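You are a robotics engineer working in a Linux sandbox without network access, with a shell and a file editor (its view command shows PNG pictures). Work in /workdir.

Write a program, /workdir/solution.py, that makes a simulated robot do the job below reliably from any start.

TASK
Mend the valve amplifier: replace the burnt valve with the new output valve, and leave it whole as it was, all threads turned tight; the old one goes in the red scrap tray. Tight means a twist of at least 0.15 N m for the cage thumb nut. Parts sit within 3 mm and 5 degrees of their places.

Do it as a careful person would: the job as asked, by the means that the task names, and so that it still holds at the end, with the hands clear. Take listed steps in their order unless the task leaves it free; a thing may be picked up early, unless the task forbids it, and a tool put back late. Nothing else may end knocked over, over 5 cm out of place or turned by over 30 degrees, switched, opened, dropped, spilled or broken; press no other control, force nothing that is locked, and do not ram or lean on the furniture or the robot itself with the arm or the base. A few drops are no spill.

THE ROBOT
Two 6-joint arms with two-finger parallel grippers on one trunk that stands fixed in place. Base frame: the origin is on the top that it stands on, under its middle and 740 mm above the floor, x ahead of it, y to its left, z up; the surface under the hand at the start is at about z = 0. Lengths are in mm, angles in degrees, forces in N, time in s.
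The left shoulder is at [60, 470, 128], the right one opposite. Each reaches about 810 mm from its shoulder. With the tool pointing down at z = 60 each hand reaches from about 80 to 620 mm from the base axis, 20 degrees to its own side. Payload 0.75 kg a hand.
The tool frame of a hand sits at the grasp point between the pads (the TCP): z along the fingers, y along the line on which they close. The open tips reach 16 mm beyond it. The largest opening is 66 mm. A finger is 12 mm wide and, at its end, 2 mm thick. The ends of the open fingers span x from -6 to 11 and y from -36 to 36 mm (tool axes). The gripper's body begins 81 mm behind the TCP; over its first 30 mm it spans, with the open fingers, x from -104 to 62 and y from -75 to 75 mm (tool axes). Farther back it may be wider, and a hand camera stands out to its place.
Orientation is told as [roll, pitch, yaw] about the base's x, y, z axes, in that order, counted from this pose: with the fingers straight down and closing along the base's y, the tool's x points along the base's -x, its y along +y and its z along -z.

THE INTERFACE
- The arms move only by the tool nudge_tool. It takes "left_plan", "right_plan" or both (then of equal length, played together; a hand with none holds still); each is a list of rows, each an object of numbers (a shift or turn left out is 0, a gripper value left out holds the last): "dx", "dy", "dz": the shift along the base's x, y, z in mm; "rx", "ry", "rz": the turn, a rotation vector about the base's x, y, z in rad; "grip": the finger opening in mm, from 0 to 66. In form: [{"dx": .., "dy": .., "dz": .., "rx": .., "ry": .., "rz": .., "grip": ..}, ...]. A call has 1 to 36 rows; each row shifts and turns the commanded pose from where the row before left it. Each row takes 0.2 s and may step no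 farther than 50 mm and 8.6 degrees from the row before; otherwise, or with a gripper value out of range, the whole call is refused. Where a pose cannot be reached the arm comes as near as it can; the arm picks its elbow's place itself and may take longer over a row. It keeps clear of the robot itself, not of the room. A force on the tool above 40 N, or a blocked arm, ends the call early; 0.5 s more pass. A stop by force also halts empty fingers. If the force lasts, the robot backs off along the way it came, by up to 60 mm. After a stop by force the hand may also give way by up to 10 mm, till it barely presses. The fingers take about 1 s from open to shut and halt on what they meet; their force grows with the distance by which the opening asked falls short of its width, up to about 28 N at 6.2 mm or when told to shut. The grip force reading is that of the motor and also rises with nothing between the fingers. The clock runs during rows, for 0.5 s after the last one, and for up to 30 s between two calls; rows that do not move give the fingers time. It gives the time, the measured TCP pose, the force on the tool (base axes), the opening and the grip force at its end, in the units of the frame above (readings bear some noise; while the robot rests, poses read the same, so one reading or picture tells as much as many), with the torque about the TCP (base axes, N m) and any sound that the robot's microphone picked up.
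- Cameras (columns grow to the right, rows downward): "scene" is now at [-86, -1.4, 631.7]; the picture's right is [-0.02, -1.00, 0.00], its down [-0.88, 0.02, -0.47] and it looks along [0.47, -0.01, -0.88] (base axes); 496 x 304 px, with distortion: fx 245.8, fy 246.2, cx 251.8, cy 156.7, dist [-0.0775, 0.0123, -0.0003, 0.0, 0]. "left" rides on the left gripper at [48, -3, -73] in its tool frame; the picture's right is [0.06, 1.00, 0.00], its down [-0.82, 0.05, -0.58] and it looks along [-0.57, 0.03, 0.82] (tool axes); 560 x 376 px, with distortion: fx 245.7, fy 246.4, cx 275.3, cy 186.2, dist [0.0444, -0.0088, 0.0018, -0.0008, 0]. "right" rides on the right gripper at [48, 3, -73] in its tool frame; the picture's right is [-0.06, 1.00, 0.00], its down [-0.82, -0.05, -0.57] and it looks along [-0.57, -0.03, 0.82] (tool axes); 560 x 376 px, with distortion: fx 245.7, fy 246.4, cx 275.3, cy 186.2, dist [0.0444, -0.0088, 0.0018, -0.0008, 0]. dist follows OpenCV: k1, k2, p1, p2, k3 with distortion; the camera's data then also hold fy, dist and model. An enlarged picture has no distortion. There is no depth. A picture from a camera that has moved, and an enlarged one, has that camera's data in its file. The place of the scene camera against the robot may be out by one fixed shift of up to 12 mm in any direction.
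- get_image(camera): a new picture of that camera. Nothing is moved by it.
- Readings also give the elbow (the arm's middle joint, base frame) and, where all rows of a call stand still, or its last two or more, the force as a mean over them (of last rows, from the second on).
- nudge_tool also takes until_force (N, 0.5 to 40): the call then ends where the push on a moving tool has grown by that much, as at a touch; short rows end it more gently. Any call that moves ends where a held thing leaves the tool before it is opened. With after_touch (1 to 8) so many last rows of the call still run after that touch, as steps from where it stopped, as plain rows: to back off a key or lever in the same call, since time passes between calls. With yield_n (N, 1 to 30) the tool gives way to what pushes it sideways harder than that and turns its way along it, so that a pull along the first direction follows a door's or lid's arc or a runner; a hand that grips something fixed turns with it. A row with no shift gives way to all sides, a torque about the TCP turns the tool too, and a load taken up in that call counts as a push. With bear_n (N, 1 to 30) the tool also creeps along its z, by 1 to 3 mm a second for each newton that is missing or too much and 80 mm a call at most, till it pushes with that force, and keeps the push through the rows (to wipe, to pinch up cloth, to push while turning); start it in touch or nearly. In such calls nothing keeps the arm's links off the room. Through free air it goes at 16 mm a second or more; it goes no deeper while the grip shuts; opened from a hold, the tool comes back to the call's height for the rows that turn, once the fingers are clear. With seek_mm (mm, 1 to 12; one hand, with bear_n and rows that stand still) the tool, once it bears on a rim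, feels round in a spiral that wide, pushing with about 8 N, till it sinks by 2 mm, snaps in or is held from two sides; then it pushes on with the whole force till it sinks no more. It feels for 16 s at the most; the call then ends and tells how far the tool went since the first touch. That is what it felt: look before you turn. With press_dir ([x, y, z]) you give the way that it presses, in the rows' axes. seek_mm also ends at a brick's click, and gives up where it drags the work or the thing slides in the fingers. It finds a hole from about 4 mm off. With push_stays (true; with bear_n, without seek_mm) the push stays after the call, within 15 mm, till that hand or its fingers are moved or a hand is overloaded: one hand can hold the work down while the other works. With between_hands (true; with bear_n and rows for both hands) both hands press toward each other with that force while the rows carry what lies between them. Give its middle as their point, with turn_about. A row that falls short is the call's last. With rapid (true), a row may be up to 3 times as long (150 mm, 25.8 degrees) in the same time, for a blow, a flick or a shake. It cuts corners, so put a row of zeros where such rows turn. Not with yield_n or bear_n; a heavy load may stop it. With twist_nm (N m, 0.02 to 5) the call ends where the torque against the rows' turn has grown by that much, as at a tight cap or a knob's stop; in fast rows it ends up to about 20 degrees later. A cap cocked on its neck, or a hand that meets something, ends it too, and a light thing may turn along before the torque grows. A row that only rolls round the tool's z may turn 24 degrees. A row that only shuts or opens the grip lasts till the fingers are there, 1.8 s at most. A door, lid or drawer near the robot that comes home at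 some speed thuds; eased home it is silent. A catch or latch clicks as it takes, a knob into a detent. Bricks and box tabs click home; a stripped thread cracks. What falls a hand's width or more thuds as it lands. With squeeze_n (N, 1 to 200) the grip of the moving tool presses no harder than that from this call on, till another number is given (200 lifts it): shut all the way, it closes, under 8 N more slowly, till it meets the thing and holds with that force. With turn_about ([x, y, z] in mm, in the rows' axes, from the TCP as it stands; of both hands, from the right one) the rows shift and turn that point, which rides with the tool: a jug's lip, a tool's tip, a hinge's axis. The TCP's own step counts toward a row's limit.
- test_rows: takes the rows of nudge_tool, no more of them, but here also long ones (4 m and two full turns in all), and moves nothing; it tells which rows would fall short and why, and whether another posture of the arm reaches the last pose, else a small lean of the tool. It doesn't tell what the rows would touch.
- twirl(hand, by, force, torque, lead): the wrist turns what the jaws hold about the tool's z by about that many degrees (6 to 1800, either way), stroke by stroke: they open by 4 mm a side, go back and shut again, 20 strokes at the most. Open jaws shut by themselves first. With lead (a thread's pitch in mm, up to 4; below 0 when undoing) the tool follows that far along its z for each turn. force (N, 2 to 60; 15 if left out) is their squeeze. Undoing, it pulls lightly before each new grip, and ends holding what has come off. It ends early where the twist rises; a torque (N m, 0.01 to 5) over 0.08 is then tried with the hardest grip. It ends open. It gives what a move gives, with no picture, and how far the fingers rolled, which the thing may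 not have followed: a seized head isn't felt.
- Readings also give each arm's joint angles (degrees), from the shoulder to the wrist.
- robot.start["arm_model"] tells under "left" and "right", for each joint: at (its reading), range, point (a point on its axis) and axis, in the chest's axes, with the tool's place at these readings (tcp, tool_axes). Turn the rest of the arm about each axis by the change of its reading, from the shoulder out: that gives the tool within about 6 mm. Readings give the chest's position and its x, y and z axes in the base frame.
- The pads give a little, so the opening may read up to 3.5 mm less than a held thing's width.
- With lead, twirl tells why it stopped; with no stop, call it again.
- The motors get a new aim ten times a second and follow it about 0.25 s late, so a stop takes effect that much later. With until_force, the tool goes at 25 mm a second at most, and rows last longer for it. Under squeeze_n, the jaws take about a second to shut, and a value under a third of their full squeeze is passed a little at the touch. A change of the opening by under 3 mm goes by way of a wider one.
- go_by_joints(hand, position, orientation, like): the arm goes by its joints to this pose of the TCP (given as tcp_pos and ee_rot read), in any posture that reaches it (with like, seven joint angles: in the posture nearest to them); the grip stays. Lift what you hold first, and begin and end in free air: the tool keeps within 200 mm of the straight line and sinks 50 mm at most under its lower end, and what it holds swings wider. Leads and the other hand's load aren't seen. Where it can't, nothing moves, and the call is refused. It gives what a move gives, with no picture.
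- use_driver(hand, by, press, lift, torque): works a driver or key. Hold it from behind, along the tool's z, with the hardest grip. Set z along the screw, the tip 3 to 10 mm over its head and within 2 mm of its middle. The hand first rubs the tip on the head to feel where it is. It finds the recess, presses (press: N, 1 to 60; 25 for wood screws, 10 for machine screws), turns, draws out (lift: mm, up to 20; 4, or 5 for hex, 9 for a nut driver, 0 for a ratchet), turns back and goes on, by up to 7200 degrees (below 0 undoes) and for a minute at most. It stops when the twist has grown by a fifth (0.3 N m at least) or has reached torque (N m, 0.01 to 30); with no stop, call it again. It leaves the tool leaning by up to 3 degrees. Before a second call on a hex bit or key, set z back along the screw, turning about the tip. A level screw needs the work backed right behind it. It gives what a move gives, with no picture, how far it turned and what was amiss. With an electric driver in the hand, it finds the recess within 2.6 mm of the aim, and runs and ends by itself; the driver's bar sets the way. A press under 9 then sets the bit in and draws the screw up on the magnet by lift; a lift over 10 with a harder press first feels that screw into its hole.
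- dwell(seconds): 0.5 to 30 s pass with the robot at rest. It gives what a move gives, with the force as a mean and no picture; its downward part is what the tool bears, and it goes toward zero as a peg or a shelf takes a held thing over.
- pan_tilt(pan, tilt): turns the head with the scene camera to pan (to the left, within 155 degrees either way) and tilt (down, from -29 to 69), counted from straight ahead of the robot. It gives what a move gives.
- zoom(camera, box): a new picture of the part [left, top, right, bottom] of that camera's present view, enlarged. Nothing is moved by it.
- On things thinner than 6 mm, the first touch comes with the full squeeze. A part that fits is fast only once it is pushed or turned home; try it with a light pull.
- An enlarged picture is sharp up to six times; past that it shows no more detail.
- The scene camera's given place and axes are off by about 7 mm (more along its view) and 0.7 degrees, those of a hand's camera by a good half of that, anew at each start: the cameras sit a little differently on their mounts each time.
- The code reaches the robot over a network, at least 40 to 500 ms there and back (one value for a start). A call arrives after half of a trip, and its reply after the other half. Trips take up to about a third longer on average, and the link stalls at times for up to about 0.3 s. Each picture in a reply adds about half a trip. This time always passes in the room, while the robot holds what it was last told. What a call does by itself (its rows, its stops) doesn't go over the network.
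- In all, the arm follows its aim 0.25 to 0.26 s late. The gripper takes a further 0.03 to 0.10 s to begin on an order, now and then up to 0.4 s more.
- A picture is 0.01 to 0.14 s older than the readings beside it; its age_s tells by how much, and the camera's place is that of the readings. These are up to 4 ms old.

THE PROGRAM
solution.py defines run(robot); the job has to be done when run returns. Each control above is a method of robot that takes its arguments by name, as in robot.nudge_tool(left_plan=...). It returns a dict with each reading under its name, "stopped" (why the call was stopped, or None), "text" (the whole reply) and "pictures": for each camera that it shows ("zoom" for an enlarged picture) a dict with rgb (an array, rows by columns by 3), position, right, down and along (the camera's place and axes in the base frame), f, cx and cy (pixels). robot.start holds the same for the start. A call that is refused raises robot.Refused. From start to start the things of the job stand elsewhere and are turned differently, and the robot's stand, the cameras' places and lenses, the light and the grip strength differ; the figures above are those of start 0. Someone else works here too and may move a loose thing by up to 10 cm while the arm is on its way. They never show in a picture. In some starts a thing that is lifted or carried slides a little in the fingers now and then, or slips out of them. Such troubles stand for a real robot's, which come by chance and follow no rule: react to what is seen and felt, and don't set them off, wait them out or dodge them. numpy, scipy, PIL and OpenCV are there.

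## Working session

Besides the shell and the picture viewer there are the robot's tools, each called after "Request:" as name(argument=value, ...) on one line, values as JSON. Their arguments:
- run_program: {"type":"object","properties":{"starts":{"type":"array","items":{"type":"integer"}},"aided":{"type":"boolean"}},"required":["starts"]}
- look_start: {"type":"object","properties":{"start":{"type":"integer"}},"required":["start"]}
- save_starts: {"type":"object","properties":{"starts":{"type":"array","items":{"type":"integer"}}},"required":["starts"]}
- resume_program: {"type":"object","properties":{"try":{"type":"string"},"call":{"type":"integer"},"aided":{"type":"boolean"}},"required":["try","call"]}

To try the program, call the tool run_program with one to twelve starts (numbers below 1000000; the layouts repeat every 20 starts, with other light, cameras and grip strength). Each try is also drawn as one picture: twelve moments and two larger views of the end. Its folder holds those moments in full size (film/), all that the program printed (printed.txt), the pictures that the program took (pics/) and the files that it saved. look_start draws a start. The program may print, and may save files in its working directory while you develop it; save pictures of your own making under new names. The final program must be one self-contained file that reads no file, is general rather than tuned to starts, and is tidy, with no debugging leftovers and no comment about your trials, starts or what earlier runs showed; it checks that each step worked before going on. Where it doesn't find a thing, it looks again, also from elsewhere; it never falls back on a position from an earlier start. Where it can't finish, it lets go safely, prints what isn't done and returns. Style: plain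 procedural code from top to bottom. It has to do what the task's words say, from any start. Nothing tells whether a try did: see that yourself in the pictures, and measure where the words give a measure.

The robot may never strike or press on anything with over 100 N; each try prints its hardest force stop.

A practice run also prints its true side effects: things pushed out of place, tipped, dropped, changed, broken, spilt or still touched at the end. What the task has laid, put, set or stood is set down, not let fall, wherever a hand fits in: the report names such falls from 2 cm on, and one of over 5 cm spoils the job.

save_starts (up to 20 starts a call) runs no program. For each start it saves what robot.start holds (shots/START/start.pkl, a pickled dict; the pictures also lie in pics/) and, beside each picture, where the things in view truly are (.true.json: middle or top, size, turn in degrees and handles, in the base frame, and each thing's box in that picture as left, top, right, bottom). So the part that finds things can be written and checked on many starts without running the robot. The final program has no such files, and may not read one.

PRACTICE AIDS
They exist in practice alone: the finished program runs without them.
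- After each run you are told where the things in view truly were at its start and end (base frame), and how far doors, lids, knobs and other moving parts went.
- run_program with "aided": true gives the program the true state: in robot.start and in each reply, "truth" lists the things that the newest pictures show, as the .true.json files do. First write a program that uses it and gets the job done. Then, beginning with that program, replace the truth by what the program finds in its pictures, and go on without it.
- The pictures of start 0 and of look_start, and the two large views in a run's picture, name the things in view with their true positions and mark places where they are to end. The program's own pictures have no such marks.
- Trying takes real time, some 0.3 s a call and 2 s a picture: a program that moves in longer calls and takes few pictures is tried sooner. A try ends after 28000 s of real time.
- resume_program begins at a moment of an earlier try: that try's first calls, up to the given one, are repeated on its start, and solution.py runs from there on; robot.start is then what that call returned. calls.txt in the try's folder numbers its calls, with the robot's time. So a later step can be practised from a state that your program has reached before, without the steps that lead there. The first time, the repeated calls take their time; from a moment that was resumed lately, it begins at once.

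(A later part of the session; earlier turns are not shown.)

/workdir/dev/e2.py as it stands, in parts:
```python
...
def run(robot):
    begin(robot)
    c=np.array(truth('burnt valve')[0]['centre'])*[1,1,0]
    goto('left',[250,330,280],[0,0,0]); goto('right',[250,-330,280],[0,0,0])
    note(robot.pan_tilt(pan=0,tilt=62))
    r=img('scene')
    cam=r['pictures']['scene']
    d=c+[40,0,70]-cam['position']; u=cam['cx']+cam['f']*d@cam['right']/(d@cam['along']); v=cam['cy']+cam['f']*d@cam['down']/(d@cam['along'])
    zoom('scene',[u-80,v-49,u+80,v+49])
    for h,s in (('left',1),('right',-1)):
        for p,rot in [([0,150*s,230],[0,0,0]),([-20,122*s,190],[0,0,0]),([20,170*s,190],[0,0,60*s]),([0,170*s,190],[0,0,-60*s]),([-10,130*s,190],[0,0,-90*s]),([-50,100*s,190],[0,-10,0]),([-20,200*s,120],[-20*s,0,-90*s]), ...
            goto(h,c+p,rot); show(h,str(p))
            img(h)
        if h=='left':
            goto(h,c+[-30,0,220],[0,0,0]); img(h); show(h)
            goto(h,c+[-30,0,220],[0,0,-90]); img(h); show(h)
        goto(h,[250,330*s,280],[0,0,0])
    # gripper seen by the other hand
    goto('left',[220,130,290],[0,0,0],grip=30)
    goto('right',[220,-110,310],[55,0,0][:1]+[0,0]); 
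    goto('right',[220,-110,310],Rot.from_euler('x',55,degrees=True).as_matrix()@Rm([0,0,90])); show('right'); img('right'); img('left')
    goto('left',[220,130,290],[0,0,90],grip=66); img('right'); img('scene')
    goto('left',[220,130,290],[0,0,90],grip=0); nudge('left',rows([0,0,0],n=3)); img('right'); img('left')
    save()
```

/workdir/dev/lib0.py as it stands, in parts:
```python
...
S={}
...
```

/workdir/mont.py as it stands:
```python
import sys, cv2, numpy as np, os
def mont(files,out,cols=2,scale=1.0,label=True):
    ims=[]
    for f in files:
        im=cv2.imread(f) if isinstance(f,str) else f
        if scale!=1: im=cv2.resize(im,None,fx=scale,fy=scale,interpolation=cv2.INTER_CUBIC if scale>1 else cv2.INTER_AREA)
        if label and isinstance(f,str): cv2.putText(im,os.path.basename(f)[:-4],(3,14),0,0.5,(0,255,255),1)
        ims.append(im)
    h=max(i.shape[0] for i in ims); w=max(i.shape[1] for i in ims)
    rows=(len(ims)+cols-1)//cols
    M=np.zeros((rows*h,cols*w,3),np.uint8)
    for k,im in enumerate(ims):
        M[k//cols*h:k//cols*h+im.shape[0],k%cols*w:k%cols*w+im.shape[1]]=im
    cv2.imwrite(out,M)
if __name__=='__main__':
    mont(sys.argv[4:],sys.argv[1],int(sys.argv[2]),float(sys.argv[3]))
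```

View /workdir/pics/m.png

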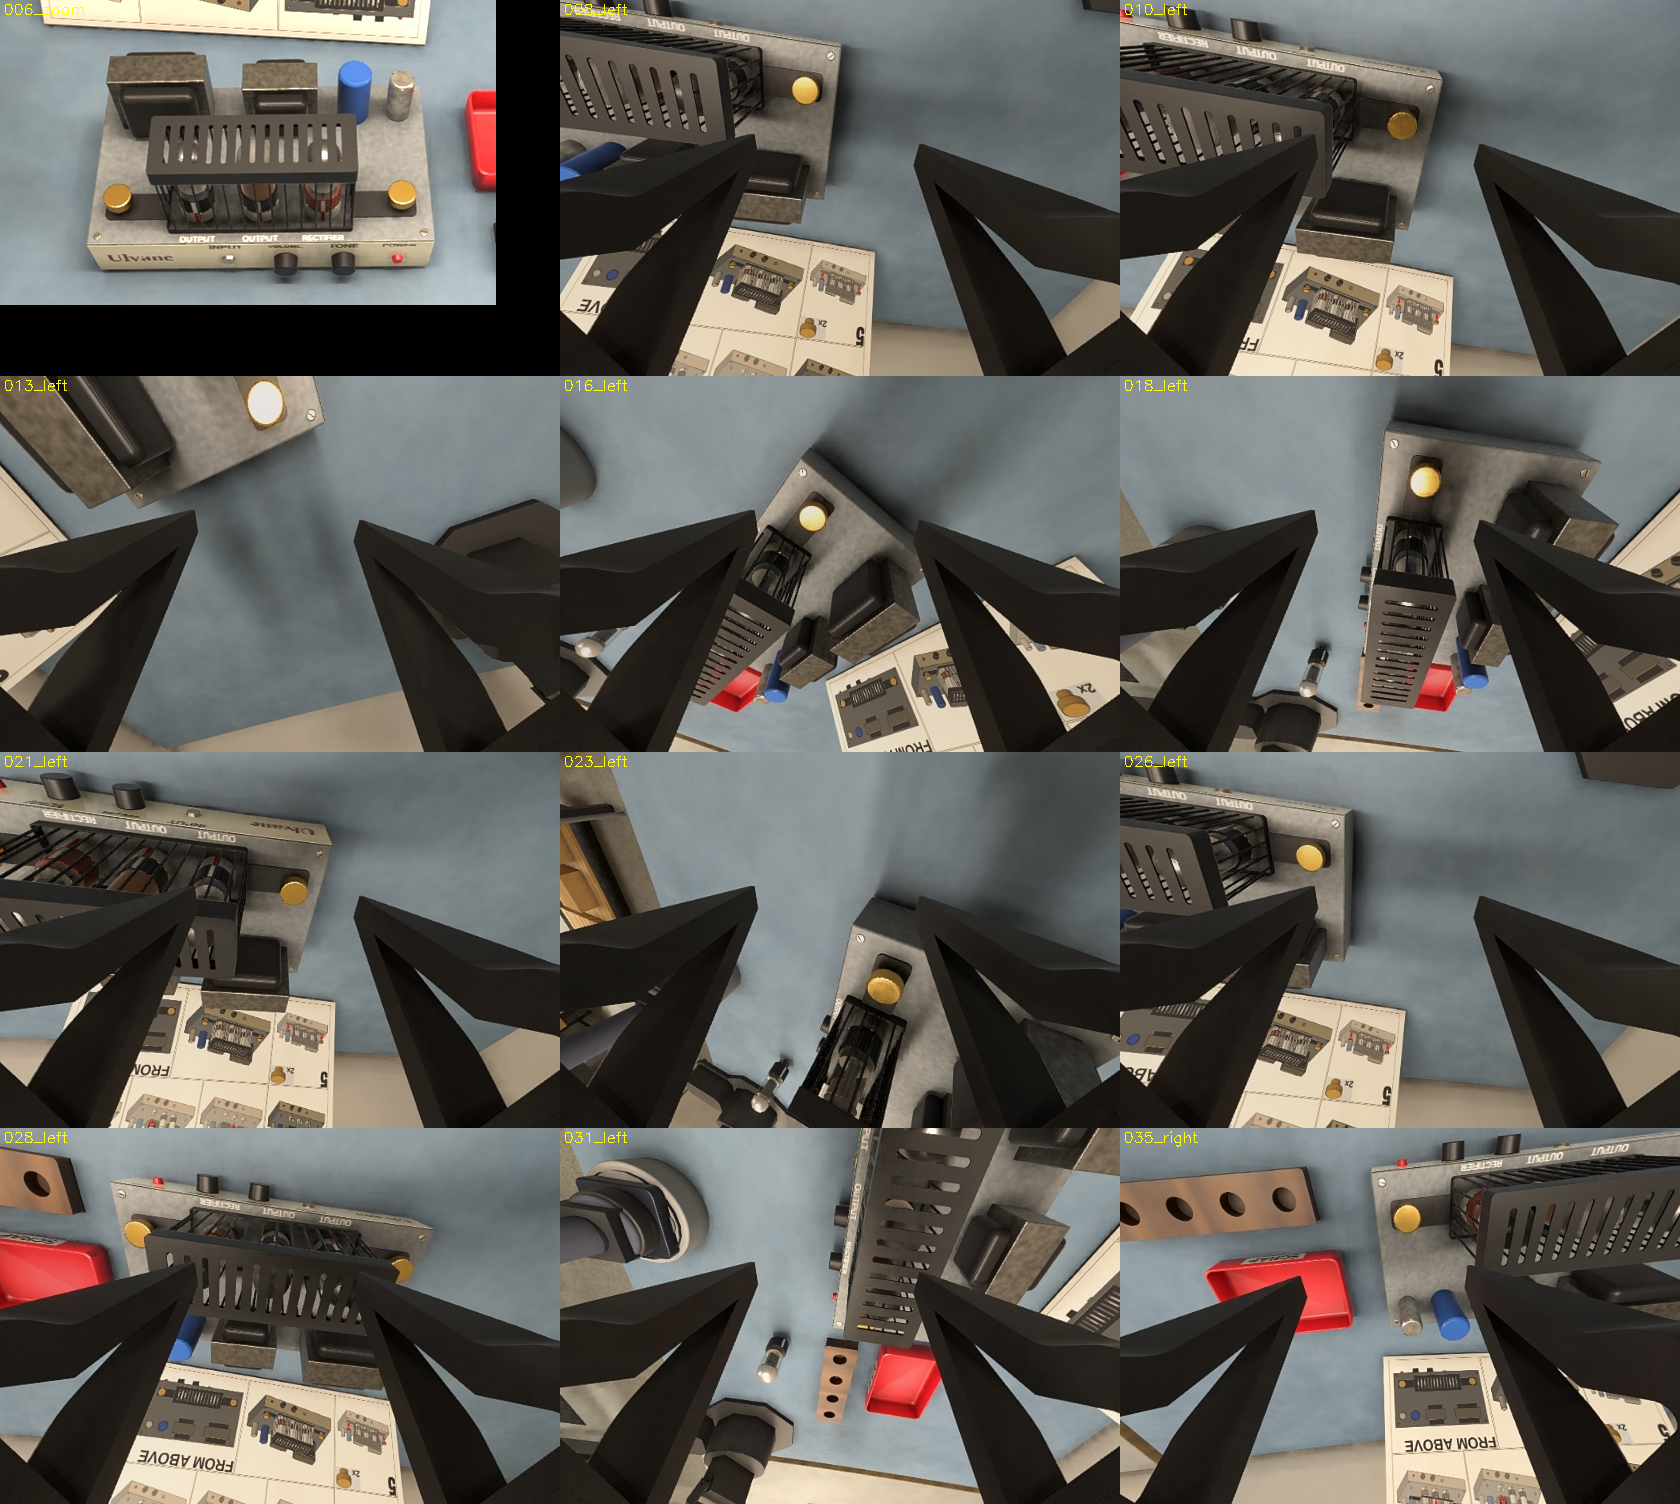

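View /workdir/pics/m2.png

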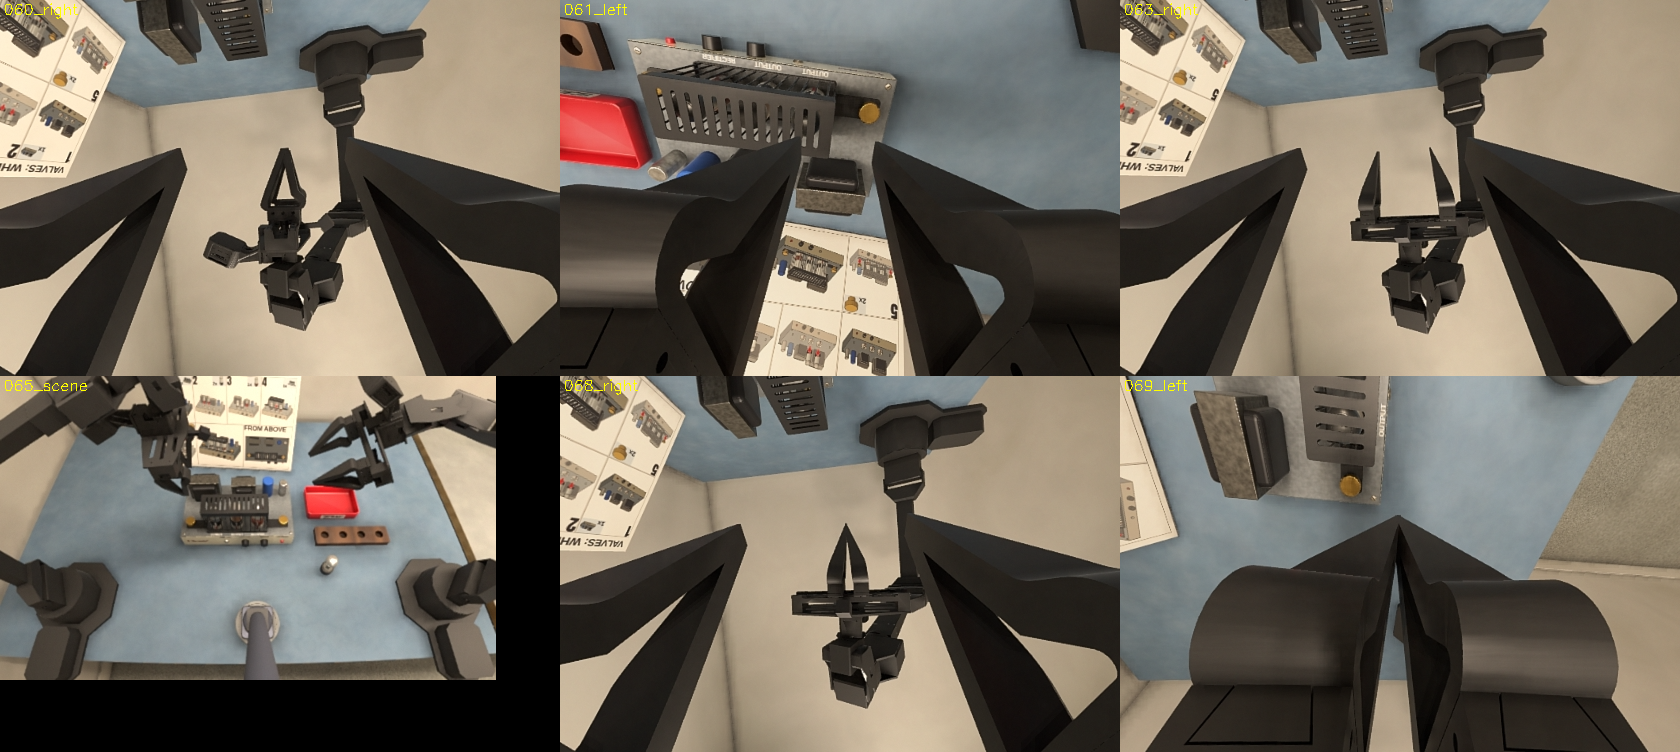

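```bash
cd /workdir; cat > dev/vt.py <<'EOF'
import numpy as np, cv2, json, pickle, glob, os
from scipy.spatial.transform import Rotation as Rot
from scipy.optimize import least_squares
np.set_printoptions(precision=2,suppress=True,linewidth=200)
def load(f):
    f=f[:-4] if f.endswith('.png') else f
    p=json.load(open(f+'.json')); p['rgb']=cv2.imread(f+'.png')[:,:,::-1].copy(); return p
def cam(p,off=(0,0,0)):
    R=np.array([p['right'],p['down'],p['along']],float); u,_,v=np.linalg.svd(R)
    return dict(R=u@v,c=np.array(p['position'],float)-off,f=p['f'],fy=p.get('fy',p['f']),cx=p['cx'],cy=p['cy'],dist=np.array(p.get('dist',np.zeros(5)),float),rgb=p['rgb'])
def proj(c,P):
    q=(np.asarray(P,float)-c['c'])@c['R'].T
    x,y=q[...,0]/q[...,2],q[...,1]/q[...,2]; k1,k2,p1,p2,k3=c['dist']; r=x*x+y*y; g=1+r*(k1+r*(k2+r*k3))
    return np.stack([c['f']*(x*g+2*p1*x*y+p2*(r+2*x*x))+c['cx'],c['fy']*(y*g+p1*(r+2*y*y)+2*p2*x*y)+c['cy']],-1)
def ray(c,uv):
    K=np.array([[c['f'],0,c['cx']],[0,c['fy'],c['cy']],[0,0,1]])
    n=cv2.undistortPoints(np.asarray(uv,float).reshape(-1,1,2),K,c['dist']).reshape(-1,2)
    return np.c_[n,np.ones(len(n))]@c['R']
def onz(c,uv,z):
    d=ray(c,uv); return c['c']+d*((z-c['c'][2])/d[:,2])[:,None]
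def moved(c,x):
    return dict(c,R=c['R']@Rot.from_rotvec(x[3:]).as_matrix().T,c=c['c']+x[:3])
def pnp(c,P,uv,w=0.001):
    r=least_squares(lambda x:np.r_[(proj(moved(c,x),P)-uv).ravel(),x[:3]*w*10,x[3:]*w*2000],np.zeros(6))
    return moved(c,r.x),r.x,r.fun[:-6]
def grid(im,s=2,step=20,box=None):
    x0,y0=0,0
    if box: x0,y0=box[:2]; im=im[box[1]:box[3],box[0]:box[2]]
    h,w=im.shape[:2]
    o=cv2.resize(np.ascontiguousarray(im[:,:,::-1]),None,fx=s,fy=s,interpolation=cv2.INTER_CUBIC)
    for x in range(-(-x0//step)*step,x0+w,step):
        X=int((x-x0+.5)*s)
        cv2.putText(o,str(x),(X-10,12),0,0.35,(0,255,255),1)
        for y in range(-(-y0//step)*step,y0+h,step): cv2.circle(o,(X,int((y-y0+.5)*s)),1,(0,255,0),-1)
    for y in range(-(-y0//step)*step,y0+h,step): cv2.putText(o,str(y),(0,int((y-y0+.5)*s)+4),0,0.35,(0,255,255),1)
    return o
def rect(c,z,xr,yr,s=4,step=10,axis=2):
    xs=np.arange(xr[1],xr[0],-1/s); ys=np.arange(yr[1],yr[0],-1/s)
    A,B=np.meshgrid(xs,ys,indexing='ij'); Z=np.full(A.shape,float(z))
    P=np.stack({2:[A,B,Z],0:[Z,B,A],1:[B,Z,A]}[axis],-1)
    uv=proj(c,P).astype(np.float32)
    o=cv2.remap(np.ascontiguousarray(c['rgb'][:,:,::-1]),uv[...,0],uv[...,1],cv2.INTER_CUBIC)
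    if step:
      for x in range(int(np.ceil(xr[0]/step)*step),int(xr[1])+1,step):
        r=int(round((xr[1]-x)*s)); cv2.putText(o,str(x),(0,r+4),0,0.35,(0,255,255),1)
        for y in range(int(np.ceil(yr[0]/step)*step),int(yr[1])+1,step): cv2.circle(o,(int(round((yr[1]-y)*s)),r),1,(0,255,0),-1)
      for y in range(int(np.ceil(yr[0]/step)*step),int(yr[1])+1,step): cv2.putText(o,str(y),(int((yr[1]-y)*s)-10,12),0,0.35,(0,255,255),1)
    return o
EOF
python3 -c "
import sys; sys.path.insert(0,'dev')
from vt import *
p=load('runs/005_start0/pics/006_zoom')
cv2.imwrite('pics/m.png',grid(p['rgb'],3.5,20,[70,40,460,300]))
p=load('runs/005_start0/pics/035_right')
q=load('runs/005_start0/pics/018_left')
cv2.imwrite('pics/m2.png',np.hstack([grid(p['rgb'],2.5,20,[230,0,560,376]),grid(q['rgb'],2.5,20,[200,0,530,376])]))
"
```

```text
(no output)
```

View /workdir/pics/m.png

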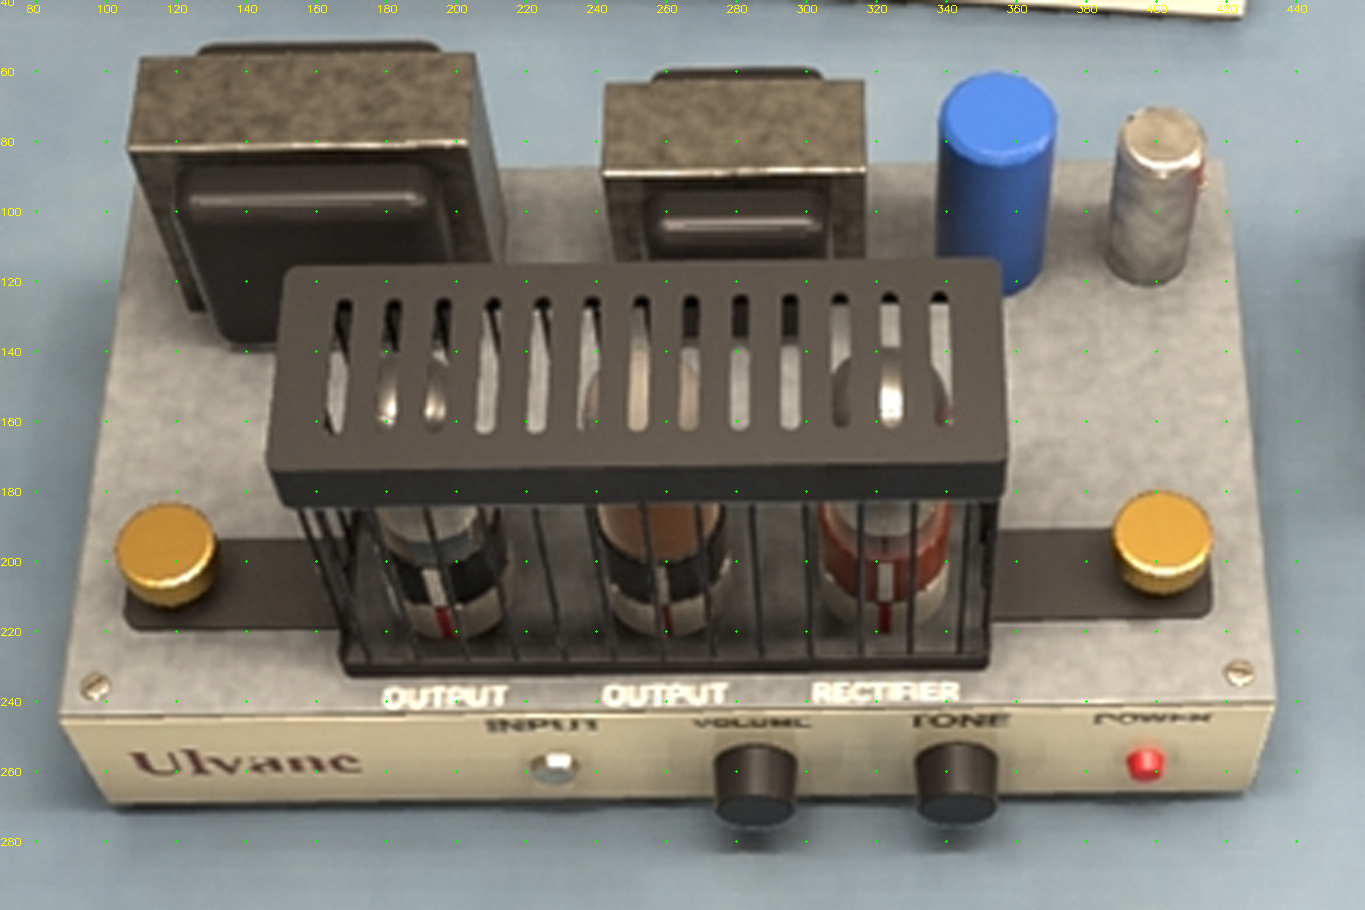

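View /workdir/pics/m2.png

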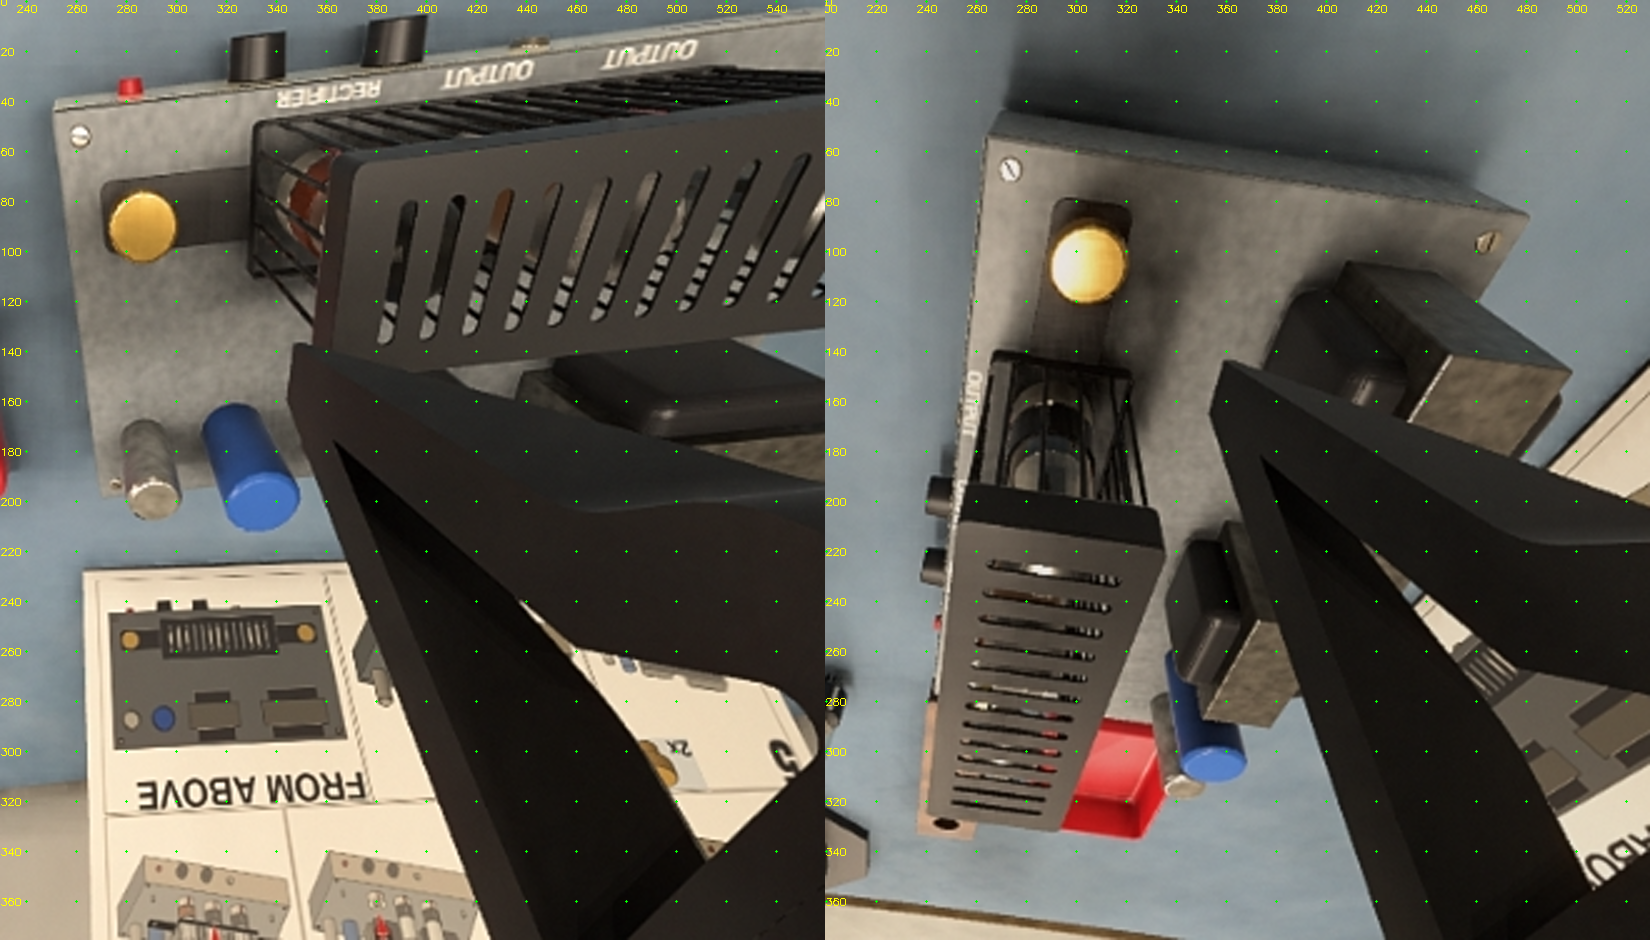

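```bash
cd /workdir; cat > dev/ba0.py <<'EOF'
import sys; sys.path.insert(0,'dev')
from vt import *
off=np.array([252,50,0.])
M=dict(xf=-37,xb=133,zt=56,sx=9,sy=141,cw=27,cl=82,sl=66,sw=18,fw=13,fl=136,
 t1f=70,t1b=105,t1l=135,t1r=55,t1z=124,t2f=70,t2b=105,t2l=20,t2r=-45,t2z=115,bx=90,by=-80,bz=110,gx=90,gy=-120,gz=100,zs=57)
keys=list(M)
def pts(m):
    g=type('m',(),m)
    return dict(TFL=[g.xf,150,56],TFR=[g.xf,-150,56],TBL=[g.xb,150,56],TBR=[g.xb,-150,56],BFL=[g.xf,150,0],BFR=[g.xf,-150,0],
    SFL=[g.xf+g.sx,g.sy,g.zs],SFR=[g.xf+g.sx,-g.sy,g.zs],SBL=[g.xb-g.sx,g.sy,g.zs],SBR=[g.xb-g.sx,-g.sy,g.zs],NL=[0,122,77],NR=[0,-122,77],
    CFL=[-g.cw,g.cl,152],CFR=[-g.cw,-g.cl,152],CBL=[g.cw,g.cl,152],CBR=[g.cw,-g.cl,152],SL=[0,g.sl,152],SR=[0,-g.sl,152],SRF=[-g.sw,-g.sl,152],SRB=[g.sw,-g.sl,152],
    AFL=[g.t1f,g.t1l,g.t1z],AFR=[g.t1f,g.t1r,g.t1z],ABL=[g.t1b,g.t1l,g.t1z],ABR=[g.t1b,g.t1r,g.t1z],
    DFL=[g.t2f,g.t2l,g.t2z],DFR=[g.t2f,g.t2r,g.t2z],DBL=[g.t2b,g.t2l,g.t2z],DBR=[g.t2b,g.t2r,g.t2z],BLUE=[g.bx,g.by,g.bz],SILV=[g.gx,g.gy,g.gz],
    FLF=[-g.fw,g.fl,58],FRF=[-g.fw,-g.fl,58],FLB=[g.fw,g.fl,58],FRB=[g.fw,-g.fl,58])
obs=[('006_zoom',3.5,70,40,dict(TFL=(60,716),TFR=(1277,700),TBR=(1222,160),BFL=(107,806),BFR=(1251,791),SFL=(95,687),SFR=(1239,672),NL=(165,546),NR=(1163,531),CFL=(265,472),CFR=(1008,461),CBL=(286,266),CBR=(1001,257),SL=(341,366),SR=(941,359),AFL=(129,151),AFR=(470,146),ABL=(141,58),ABR=(474,53),DFL=(602,176),DFR=(866,172),DBL=(605,84),DBR=(864,80),BLUE=(998,116),SILV=(1162,141),FLF=(123,631),FRF=(1213,615))),
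('035_right',2.5,230,0,dict(TFR=(52,110),TBR=(103,497),SFR=(80,136),SBR=(116,484),NR=(142,228),CFR=(356,164),SRF=(409,202),SRB=(386,343),BLUE=(261,501),SILV=(154,498),FRF=(100,181),FRB=(108,257))),
('018_left',2.5,200-330,0,dict(TFL=(987,138),TBL=(1529,216),BFL=(1003,109),SFL=(1010,170),SBL=(1487,242),NL=(1087,266),CFL=(956,518),CBL=(1166,549),CFR=(941,818),CBR=(1062,831),AFL=(1452,356),ABL=(1572,371),DFR=(1205,722),DBR=(1270,727),BLUE=(1214,763),FLF=(1054,197),FLB=(1134,207)))]
cams=[cam(load('runs/005_start0/pics/'+o[0]),off) for o in obs]
def res(x):
    P=pts(dict(zip(keys,x))); r=[]
    for i,(n,s,x0,y0,o) in enumerate(obs):
        c=moved(cams[i],x[len(keys)+6*i:][:6])
        r.append((proj(c,[P[k] for k in o])-(np.array(list(o.values()))/s+[x0-.5,y0-.5])).ravel())
    return np.r_[np.concatenate(r),(x[:len(keys)]-np.array(list(M.values())))*0.01]
r=least_squares(res,np.r_[list(M.values()),np.zeros(18)],loss='soft_l1')
print({k:round(v,1) for k,v in zip(keys,r.x.tolist())})
X=r.x[len(keys):].reshape(-1,6); print(X[:,:3],np.degrees(X[:,3:])); print(r.fun)
cv2.imwrite('pics/m.png',rect(moved(cams[0],X[0]),56,(-60,140),(-160,160),s=5))
EOF
python3 dev/ba0.py
```

```text
{'xf': -35.8, 'xb': 131.1, 'zt': 56.0, 'sx': 7.7, 'sy': 141.3, 'cw': 26.9, 'cl': 80.1, 'sl': 66.0, 'sw': 17.4, 'fw': 13.2, 'fl': 136.0, 't1f': 85.3, 't1b': 114.0, 't1l': 129.4, 't1r': 46.0, 't1z': 123.4, 't2f': 84.2, 't2b': 113.1, 't2l': 14.5, 't2r': -51.1, 't2z': 111.8, 'bx': 99.9, 'by': -84.7, 'bz': 111.6, 'gx': 100.0, 'gy': -126.6, 'gz': 102.1, 'zs': 56.4}
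[[ 8.02  6.5  -2.27]
 [-7.6  10.69  2.12]
 [-3.89  3.54  2.97]] [[ 0.71  0.16 -0.55]
 [ 3.36  0.9  -1.64]
 [-2.15  2.89  4.06]]
[-0.94 -0.05  0.04 -0.5   0.14 -0.28  2.04  1.61 -0.99  1.3   0.09 -0.02  0.08 -0.46  0.26 -0.21 -0.45 -0.14  0.05 -0.01  0.54 -0.06  0.2   0.85 -0.38  0.27 -0.31  0.37 -0.08 -0.25 -0.11 -0.62 -0.32
 -0.72  0.22 -0.05  0.31 -0.14 -0.06 -0.26  0.01 -0.3   0.06  0.13  0.03  0.1   0.24  1.08  0.02  0.12 -0.26 -0.14  0.21 -0.13  0.03  0.87 -0.76 -0.1  -0.04 -0.3   0.42 -0.39  1.13  0.08 -0.28 -0.05
  0.53  0.03 -0.38 -0.14  0.26  0.39  0.04  0.14 -0.21  0.11 -0.61 -0.6   0.36 -0.98  0.13 -0.79 -0.02  0.12 -0.25  0.4   0.12 -0.77  0.14  0.9   0.34  0.53  0.71  0.08 -5.09 -1.16 -0.62  0.58 -0.6
 -0.67 -0.13  0.05 -0.46 -1.24  0.13  0.68  0.46  0.2  -0.16  0.27  0.58  1.21  0.01 -0.02  0.   -0.01  0.   -0.   -0.02  0.   -0.01  0.    0.    0.15  0.09 -0.06 -0.09 -0.01  0.14  0.08 -0.06 -0.06
 -0.03  0.1  -0.05  0.02  0.1  -0.07  0.02 -0.01]
```

```bash
cd /workdir; cat > dev/trk.py <<'EOF'
from vt import *
from scipy.ndimage import map_coordinates
M=dict(xf=-36,xb=131.5,hy=150,ze=55,zb=3,sx=-28,sxb=123.5,sy=141.5,zs=56.5,sr=3.5,cw=27,cl=80,cz=152,cz2=138,sl=11,sw=17.4,shw=2.3,fw=13.2,fl=136,fz=58,
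 t1f=85.3,t1b=114,t1l=129.4,t1r=46,t1z=123.4,t2f=84.2,t2b=113.1,t2l=14.5,t2r=-51.1,t2z=111.8,bx=100,by=-84.7,bz=111.6,br=14,gx=100,gy=-126.6,gz=102,gr=10,nr=12,nz=76.5,ns=122,nx=0,cx=0)
def seg(a,b,n):
    a,b=np.array(a,float),np.array(b,float); t=(np.arange(n)+.5)/n
    return np.c_[a+t[:,None]*(b-a),np.tile((b-a)/np.linalg.norm(b-a),(n,1))]
def circ(c,r,n):
    a=np.arange(n)*2*np.pi/n
    return np.c_[c[0]+r*np.cos(a),c[1]+r*np.sin(a),np.full(n,float(c[2])),-np.sin(a),np.cos(a),np.zeros(n)]
def loop(x0,x1,y0,y1,z,nx,ny,cut=2):
    return [seg((x0,y0+cut,z),(x0,y1-cut,z),ny),seg((x1,y0+cut,z),(x1,y1-cut,z),ny),seg((x0+cut,y0,z),(x1-cut,y0,z),nx),seg((x0+cut,y1,z),(x1-cut,y1,z),nx)]
def model(m,cam_c,cage=True,nuts=(1,-1)):
    g=type('m',(),m); E=[]
    E+=loop(g.xf,g.xb,-g.hy,g.hy,g.ze,40,70)
    E+=loop(g.xf,g.xb,-g.hy,g.hy,g.zb,20,35)
    for x in (g.sx,g.sxb):
        for s in (1,-1): E.append(circ((x,s*g.sy,g.zs),g.sr,12))
    E+=loop(g.t1f,g.t1b,g.t1r,g.t1l,g.t1z,7,20)+loop(g.t2f,g.t2b,g.t2r,g.t2l,g.t2z,7,16)
    for (f,b,l,r,z) in ((g.t1f,g.t1b,g.t1l,g.t1r,g.t1z),(g.t2f,g.t2b,g.t2l,g.t2r,g.t2z)):
        for x in (f,b):
            for y in (l,r): E.append(seg((x,y,60),(x,y,z-2),10))
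    E.append(circ((g.bx,g.by,g.bz),g.br,24)); E.append(circ((g.gx,g.gy,g.gz),g.gr,16))
    for s in nuts: E.append(circ((g.nx,s*g.ns,g.nz),g.nr,32))
    if cage:
        E+=loop(g.cx-g.cw,g.cx+g.cw,-g.cl,g.cl,g.cz,12,36,5)
        E+=loop(g.cx-g.cw,g.cx+g.cw,-g.cl,g.cl,g.cz2,8,24,5)
        for s in (1,-1):
            for x in (-g.fw,g.fw): E.append(seg((g.cx+x,s*84,g.fz),(g.cx+x,s*131,g.fz),12))
            E.append(seg((g.cx-9,s*g.fl,g.fz),(g.cx+9,s*g.fl,g.fz),6))
    return np.vstack(E)
def boxes(cage=True,nuts=(1,-1)):
    B=[[-36,131,-150,150,3,55],[85,114,46,129,56,123],[84,113,-51,14,56,112],[70,129,56,119,56,114],[72,125,-43,6,56,104],[88,112,-97,-73,56,110],[92,108,-135,-119,56,101]]
    if cage: B.append([-27,27,-80,80,56,152])
    for s in nuts: B.append([-11,11,s*122-11,s*122+11,66,76])
    return np.array(B,float)
def visible(c,P,B):
    d=c['c']-P; d=np.where(np.abs(d)<1e-6,1e-6,d)
    lo,hi=B[:,None,0::2]+1.2,B[:,None,1::2]-1.2
    a,b=(lo-P)/d,(hi-P)/d
    t0,t1=np.minimum(a,b).max(-1),np.maximum(a,b).min(-1)
    return ~((t0<t1)&(t1>0)&(t0<1)).any(0)
def fingers(c):
    g=cv2.GaussianBlur(c['rgb'],(0,0),1).max(2)
    return np.zeros(g.shape,bool)
def project_edges(c,E):
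    u=proj(c,E[:,:3]); t=proj(c,E[:,:3]+E[:,3:]*.5)-u; L=np.linalg.norm(t,axis=1)+1e-9; t/=L[:,None]
    return u,t
def usable(c,E,B,mask=None):
    u,t=project_edges(c,E); h,w=c['rgb'].shape[:2]
    q=(E[:,:3]-c['c'])@c['R'].T
    ok=(q[:,2]>20)&(np.hypot(q[:,0],q[:,1])<1.6*q[:,2])&(u[:,0]>3)&(u[:,0]<w-4)&(u[:,1]>3)&(u[:,1]<h-4)&visible(c,E[:,:3],B)
    if mask is not None: ok[ok]&=~mask[u[ok,1].astype(int),u[ok,0].astype(int)]
    return ok
def prep(c):
    if 'im' not in c: c['im']=np.sqrt(cv2.GaussianBlur(c['rgb'].astype(np.float32),(0,0),.6)+4)*16
    return c['im']
def search(c,E,reach):
    im=prep(c); u,t=project_edges(c,E); n=np.c_[-t[:,1],t[:,0]]
    s=np.arange(-reach-1.5,reach+1.51,.5)
    prof=0
    for k in (-1,0,1):
        X=(u+k*t)[:,None,:]+s[None,:,None]*n[:,None,:]
        prof=prof+cv2.remap(im,X[...,0].astype(np.float32),X[...,1].astype(np.float32),cv2.INTER_LINEAR,borderMode=cv2.BORDER_REPLICATE)/3
    g=np.linalg.norm(prof[:,4:]-prof[:,:-4],axis=2)/2; s=s[2:-2]
    pk=(g[:,1:-1]>=g[:,:-2])&(g[:,1:-1]>g[:,2:])
    sc=pk*np.sqrt(g[:,1:-1])*np.exp(-.5*(s[1:-1]/(.7*reach))**2)
    i=sc.argmax(1)+1; r=np.arange(len(E)); a,b,d=g[r,i-1],g[r,i],g[r,i+1]
    o=s[i]+.25*(a-d)/np.minimum(a-2*b+d,-1e-6)
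    w=np.clip((b-2)/8,0,1)*(sc.max(1)>0)
    return u+np.clip(o,-reach,reach)[:,None]*n,n,w
def refine(c,E,B,mask=None,reaches=(8,5,3,2,2),sig=(15,.1)):
    c0=c; x=np.zeros(6); prep(c); S=np.repeat(sig,3)
    for reach in reaches:
        c=moved(c0,x); e=E[usable(c,E,B,mask)]
        if len(e)<20: return c,0,x
        q,n,w=search(c,e,reach)
        f=lambda x:((proj(moved(c0,x),e[:,:3])-q)*n).sum(1)
        for it in range(4):
            r=f(x); J=np.stack([(f(x+np.eye(6)[k]*S[k]*1e-3)-r)/1e-3 for k in range(6)],1)
            W=w/(1+(r/(.25*reach))**2)**2
            x=x-S*np.linalg.solve(J.T@(J*W[:,None])+np.eye(6)*4,J.T@(W*r)+4*x/S)
    r=f(x)
    return moved(c0,x),float((w*np.exp(-(r/1.)**2)).mean()),x
def coarse(c,E,B,mask=None,span=7,n=6):
    im=cv2.GaussianBlur(prep(c),(0,0),.8); gx,gy=cv2.Sobel(im,-1,1,0)/8,cv2.Sobel(im,-1,0,1)/8
    maps=[]
    for k in range(12):
        a=k*np.pi/12; along=np.linalg.norm(gx*np.cos(a)+gy*np.sin(a),axis=2); across=np.linalg.norm(-gx*np.sin(a)+gy*np.cos(a),axis=2)
        m=np.clip((across-2*along-1)/5,0,1).astype(np.float32)
        if mask is not None: m[mask]=.1
        m=cv2.GaussianBlur(cv2.dilate(m,np.ones((3,3))),(0,0),1.5); maps.append(m-.5*cv2.GaussianBlur(m,(0,0),12))
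    maps=np.pad(np.array(maps),((0,0),(1,1),(1,1))); h,w=im.shape[:2]
    q=(E[:,:3]-c['c'])@c['R'].T
    e=E[visible(c,E[:,:3],B)&(np.hypot(q[:,0],q[:,1])<1.5*q[:,2])][::2]; u,t=project_edges(c,e)
    b=np.round(np.arctan2(t[:,1],t[:,0])*12/np.pi).astype(int)%12
    a=np.radians(np.arange(-span,span+.1,1.)); G=np.stack(np.meshgrid(a,a,a),-1).reshape(-1,3)
    Rs=Rot.from_rotvec(G).as_matrix()
    U=proj(c,c['c']+np.einsum('nj,kji->kni',e[:,:3]-c['c'],Rs))
    sc=maps[b,np.clip(U[...,1]+1.5,0,h+1).astype(int),np.clip(U[...,0]+1.5,0,w+1).astype(int)].sum(1)
    out=[]
    for k in range(n):
        i=sc.argmax(); out.append(moved(c,np.r_[0,0,0,G[i]])); sc[np.linalg.norm(G-G[i],axis=1)<np.radians(2.5)]=-1e9
    return out
def locate(c,E,B,mask=None):
    prep(c)
    return max((refine(k,E,B,mask) for k in coarse(c,E,B,mask)),key=lambda r:r[1])[:2]
def draw(c,E,B,mask=None,s=1.5):
    o=cv2.resize(np.ascontiguousarray(c['rgb'][:,:,::-1]),None,fx=s,fy=s,interpolation=cv2.INTER_CUBIC)
    for u in proj(c,E[usable(c,E,B,mask),:3]): 
        x,y=((u+.5)*s).astype(int); o[max(y-1,0):y+1,max(x-1,0):x+1]=(0,255,0)
    return o
def openmask(side):
    m=np.zeros((376,560),np.uint8)
    for P in ([(0,172),(197,128),(205,158),(115,376),(0,376)],[(560,200),(357,138),(348,168),(440,376),(560,376)]):
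        P=np.array(P)
        if side=='right': P[:,0]=545-P[:,0]; P[:,0]=np.where(P[:,0]>540,560,P[:,0])
        cv2.fillPoly(m,[P],1)
    return cv2.dilate(m,np.ones((7,7)))>0
EOF
cat > dev/t1.py <<'EOF'
import sys,time; sys.path.insert(0,'dev'); sys.path.insert(0,'.')
from trk import *
from mont import mont
out=[];res=[]
for run,off in (('005_start0',(252,50,0)),('005_start8',(202,50,0))):
  for f in sorted(glob.glob(f'runs/{run}/pics/*.png'))[:23]:
    if 'scene' in f: continue
    c=cam(load(f),np.array(off)); side=f.split('_')[-1][:-4]
    mask=openmask(side) if side!='zoom' else None
    E=model(M,c['c']);B=boxes()
    t=time.time(); k,s=locate(c,E,B,mask)
    dR=Rot.from_matrix(k['R'].T@c['R']).as_rotvec()
    print(f,round(s,2),k['c']-c['c'],np.degrees(dR),round(time.time()-t,2))
    out.append(draw(k,E,B,mask,1)); res.append((f,side,c,k,s))
pickle.dump(res,open('dev/res1.pkl','wb'))
mont(out[:20],'pics/m.png',4,.8)
EOF
python3 dev/t1.py
```

```text
runs/005_start0/pics/000_left.png 0.77 [1.52 1.02 6.83] [-1.94  2.81  2.76] 0.46
runs/005_start0/pics/000_right.png 0.72 [-6.47  8.92  1.66] [ 3.52  0.21 -1.01] 0.33
runs/005_start0/pics/006_zoom.png 0.72 [10.59  3.74 -1.19] [ 0.9   0.44 -0.4 ] 0.37
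runs/005_start0/pics/008_left.png 0.77 [-2.16 -2.11  6.89] [-2.25  2.56  4.04] 0.35
runs/005_start0/pics/010_left.png 0.66 [-2.3  -2.59  6.32] [-1.94  2.53  4.14] 0.35
runs/005_start0/pics/013_left.png 0.57 [ 0.51 -3.92  2.53] [-1.39  2.03  4.13] 0.29
runs/005_start0/pics/016_left.png 0.76 [-5.    0.71  5.52] [-2.14  2.44  4.25] 0.42
runs/005_start0/pics/018_left.png 0.71 [-5.87  2.86  3.12] [-2.02  2.61  4.58] 0.37
runs/005_start0/pics/021_left.png 0.7 [-3.12 -5.55  6.66] [-1.13  2.97  4.56] 0.36
runs/005_start0/pics/023_left.png 0.75 [-5.73  6.03  2.4 ] [-2.87  1.52  5.26] 0.32
runs/005_start0/pics/026_left.png 0.72 [-3.01 -4.1   7.25] [-1.89  2.48  4.15] 0.34
runs/005_start0/pics/028_left.png 0.71 [-1.3  -0.81  6.91] [-1.64  2.68  3.52] 0.39
runs/005_start0/pics/031_left.png 0.76 [-1.39  4.74  3.44] [-1.84  3.39  3.74] 0.38
runs/005_start0/pics/035_right.png 0.63 [-2.16  7.03  4.63] [ 4.39  2.47 -2.02] 0.38
runs/005_start0/pics/037_right.png 0.51 [2.   2.92 5.07] [ 5.1   3.67 -1.55] 0.36
runs/005_start0/pics/040_right.png 0.7 [0.18 7.72 3.35] [ 3.72  1.19 -1.67] 0.27
runs/005_start0/pics/043_right.png 0.71 [-13.17   6.08  -1.18] [ 3.47  0.51 -2.22] 0.34
runs/005_start0/pics/045_right.png 0.7 [-12.2    2.06  -0.8 ] [ 3.35  1.08 -1.84] 0.33
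runs/005_start0/pics/048_right.png 0.67 [-5.47 12.08  4.81] [ 3.08  2.78 -1.46] 0.37
runs/005_start0/pics/050_right.png 0.7 [-10.8    0.31  -0.76] [ 3.54  0.46 -3.13] 0.31
runs/005_start0/pics/053_right.png 0.6 [ 0.46 -1.39  5.4 ] [ 6.19  3.27 -1.81] 0.34
runs/005_start8/pics/000_left.png 0.68 [2.79 1.43 9.03] [-2.68  2.78 -1.01] 0.36
runs/005_start8/pics/000_right.png 0.64 [-4.91 12.53  1.24] [-0.91 -3.51 -4.05] 0.33
runs/005_start8/pics/006_zoom.png 0.75 [10.29  5.1  -8.11] [-0.06  0.26 -0.78] 0.38
runs/005_start8/pics/008_left.png 0.75 [-1.06 -1.77  8.66] [-2.82  3.06  0.74] 0.39
runs/005_start8/pics/010_left.png 0.68 [-1.14 -1.54  8.13] [-2.54  3.12  1.11] 0.35
runs/005_start8/pics/013_left.png 0.62 [-1.65  0.46  2.45] [-2.07  1.84  0.9 ] 0.28
runs/005_start8/pics/015_left.png 0.76 [-6.74 -1.69  5.77] [-3.27  2.82  1.29] 0.35
runs/005_start8/pics/018_left.png 0.67 [-8.57  0.21  3.54] [-3.16  3.58  1.5 ] 0.36
runs/005_start8/pics/021_left.png 0.7 [-2.69 -2.4   8.32] [-1.25  3.74  1.2 ] 0.35
runs/005_start8/pics/023_left.png 0.64 [-6.69  0.37  1.42] [-5.13  2.59  2.99] 0.37
runs/005_start8/pics/026_left.png 0.69 [-2.2  -4.13  8.15] [-2.45  3.1   0.97] 0.35
runs/005_start8/pics/028_left.png 0.5 [ 1.68 -1.13  6.08] [-2.52  3.05  1.16] 0.38
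runs/005_start8/pics/031_left.png 0.64 [-2.44  2.31  3.05] [-2.97  4.57  0.53] 0.33
runs/005_start8/pics/035_right.png 0.7 [-6.21 12.31  0.12] [-0.37 -4.04 -3.24] 0.34
runs/005_start8/pics/037_right.png 0.5 [1.64 7.08 7.26] [ 1.31 -1.37 -3.09] 0.35
runs/005_start8/pics/039_right.png 0.65 [ 6.16 12.7   0.5 ] [-1.1  -3.38 -2.41] 0.3
runs/005_start8/pics/042_right.png 0.68 [-10.24   4.33   2.53] [-0.89 -3.82 -2.96] 0.42
runs/005_start8/pics/044_right.png 0.71 [-8.01  0.45  5.66] [-0.99 -3.36 -2.89] 0.37
runs/005_start8/pics/047_right.png 0.66 [-5.93 12.41  0.9 ] [ 1.13 -3.8  -2.27] 0.37
runs/005_start8/pics/049_right.png 0.73 [-5.31 -5.35  1.3 ] [-1.19 -3.23 -1.8 ] 0.32
runs/005_start8/pics/052_right.png 0.68 [-3.93 12.87  2.1 ] [-0.76 -3.72 -2.83] 0.33
```

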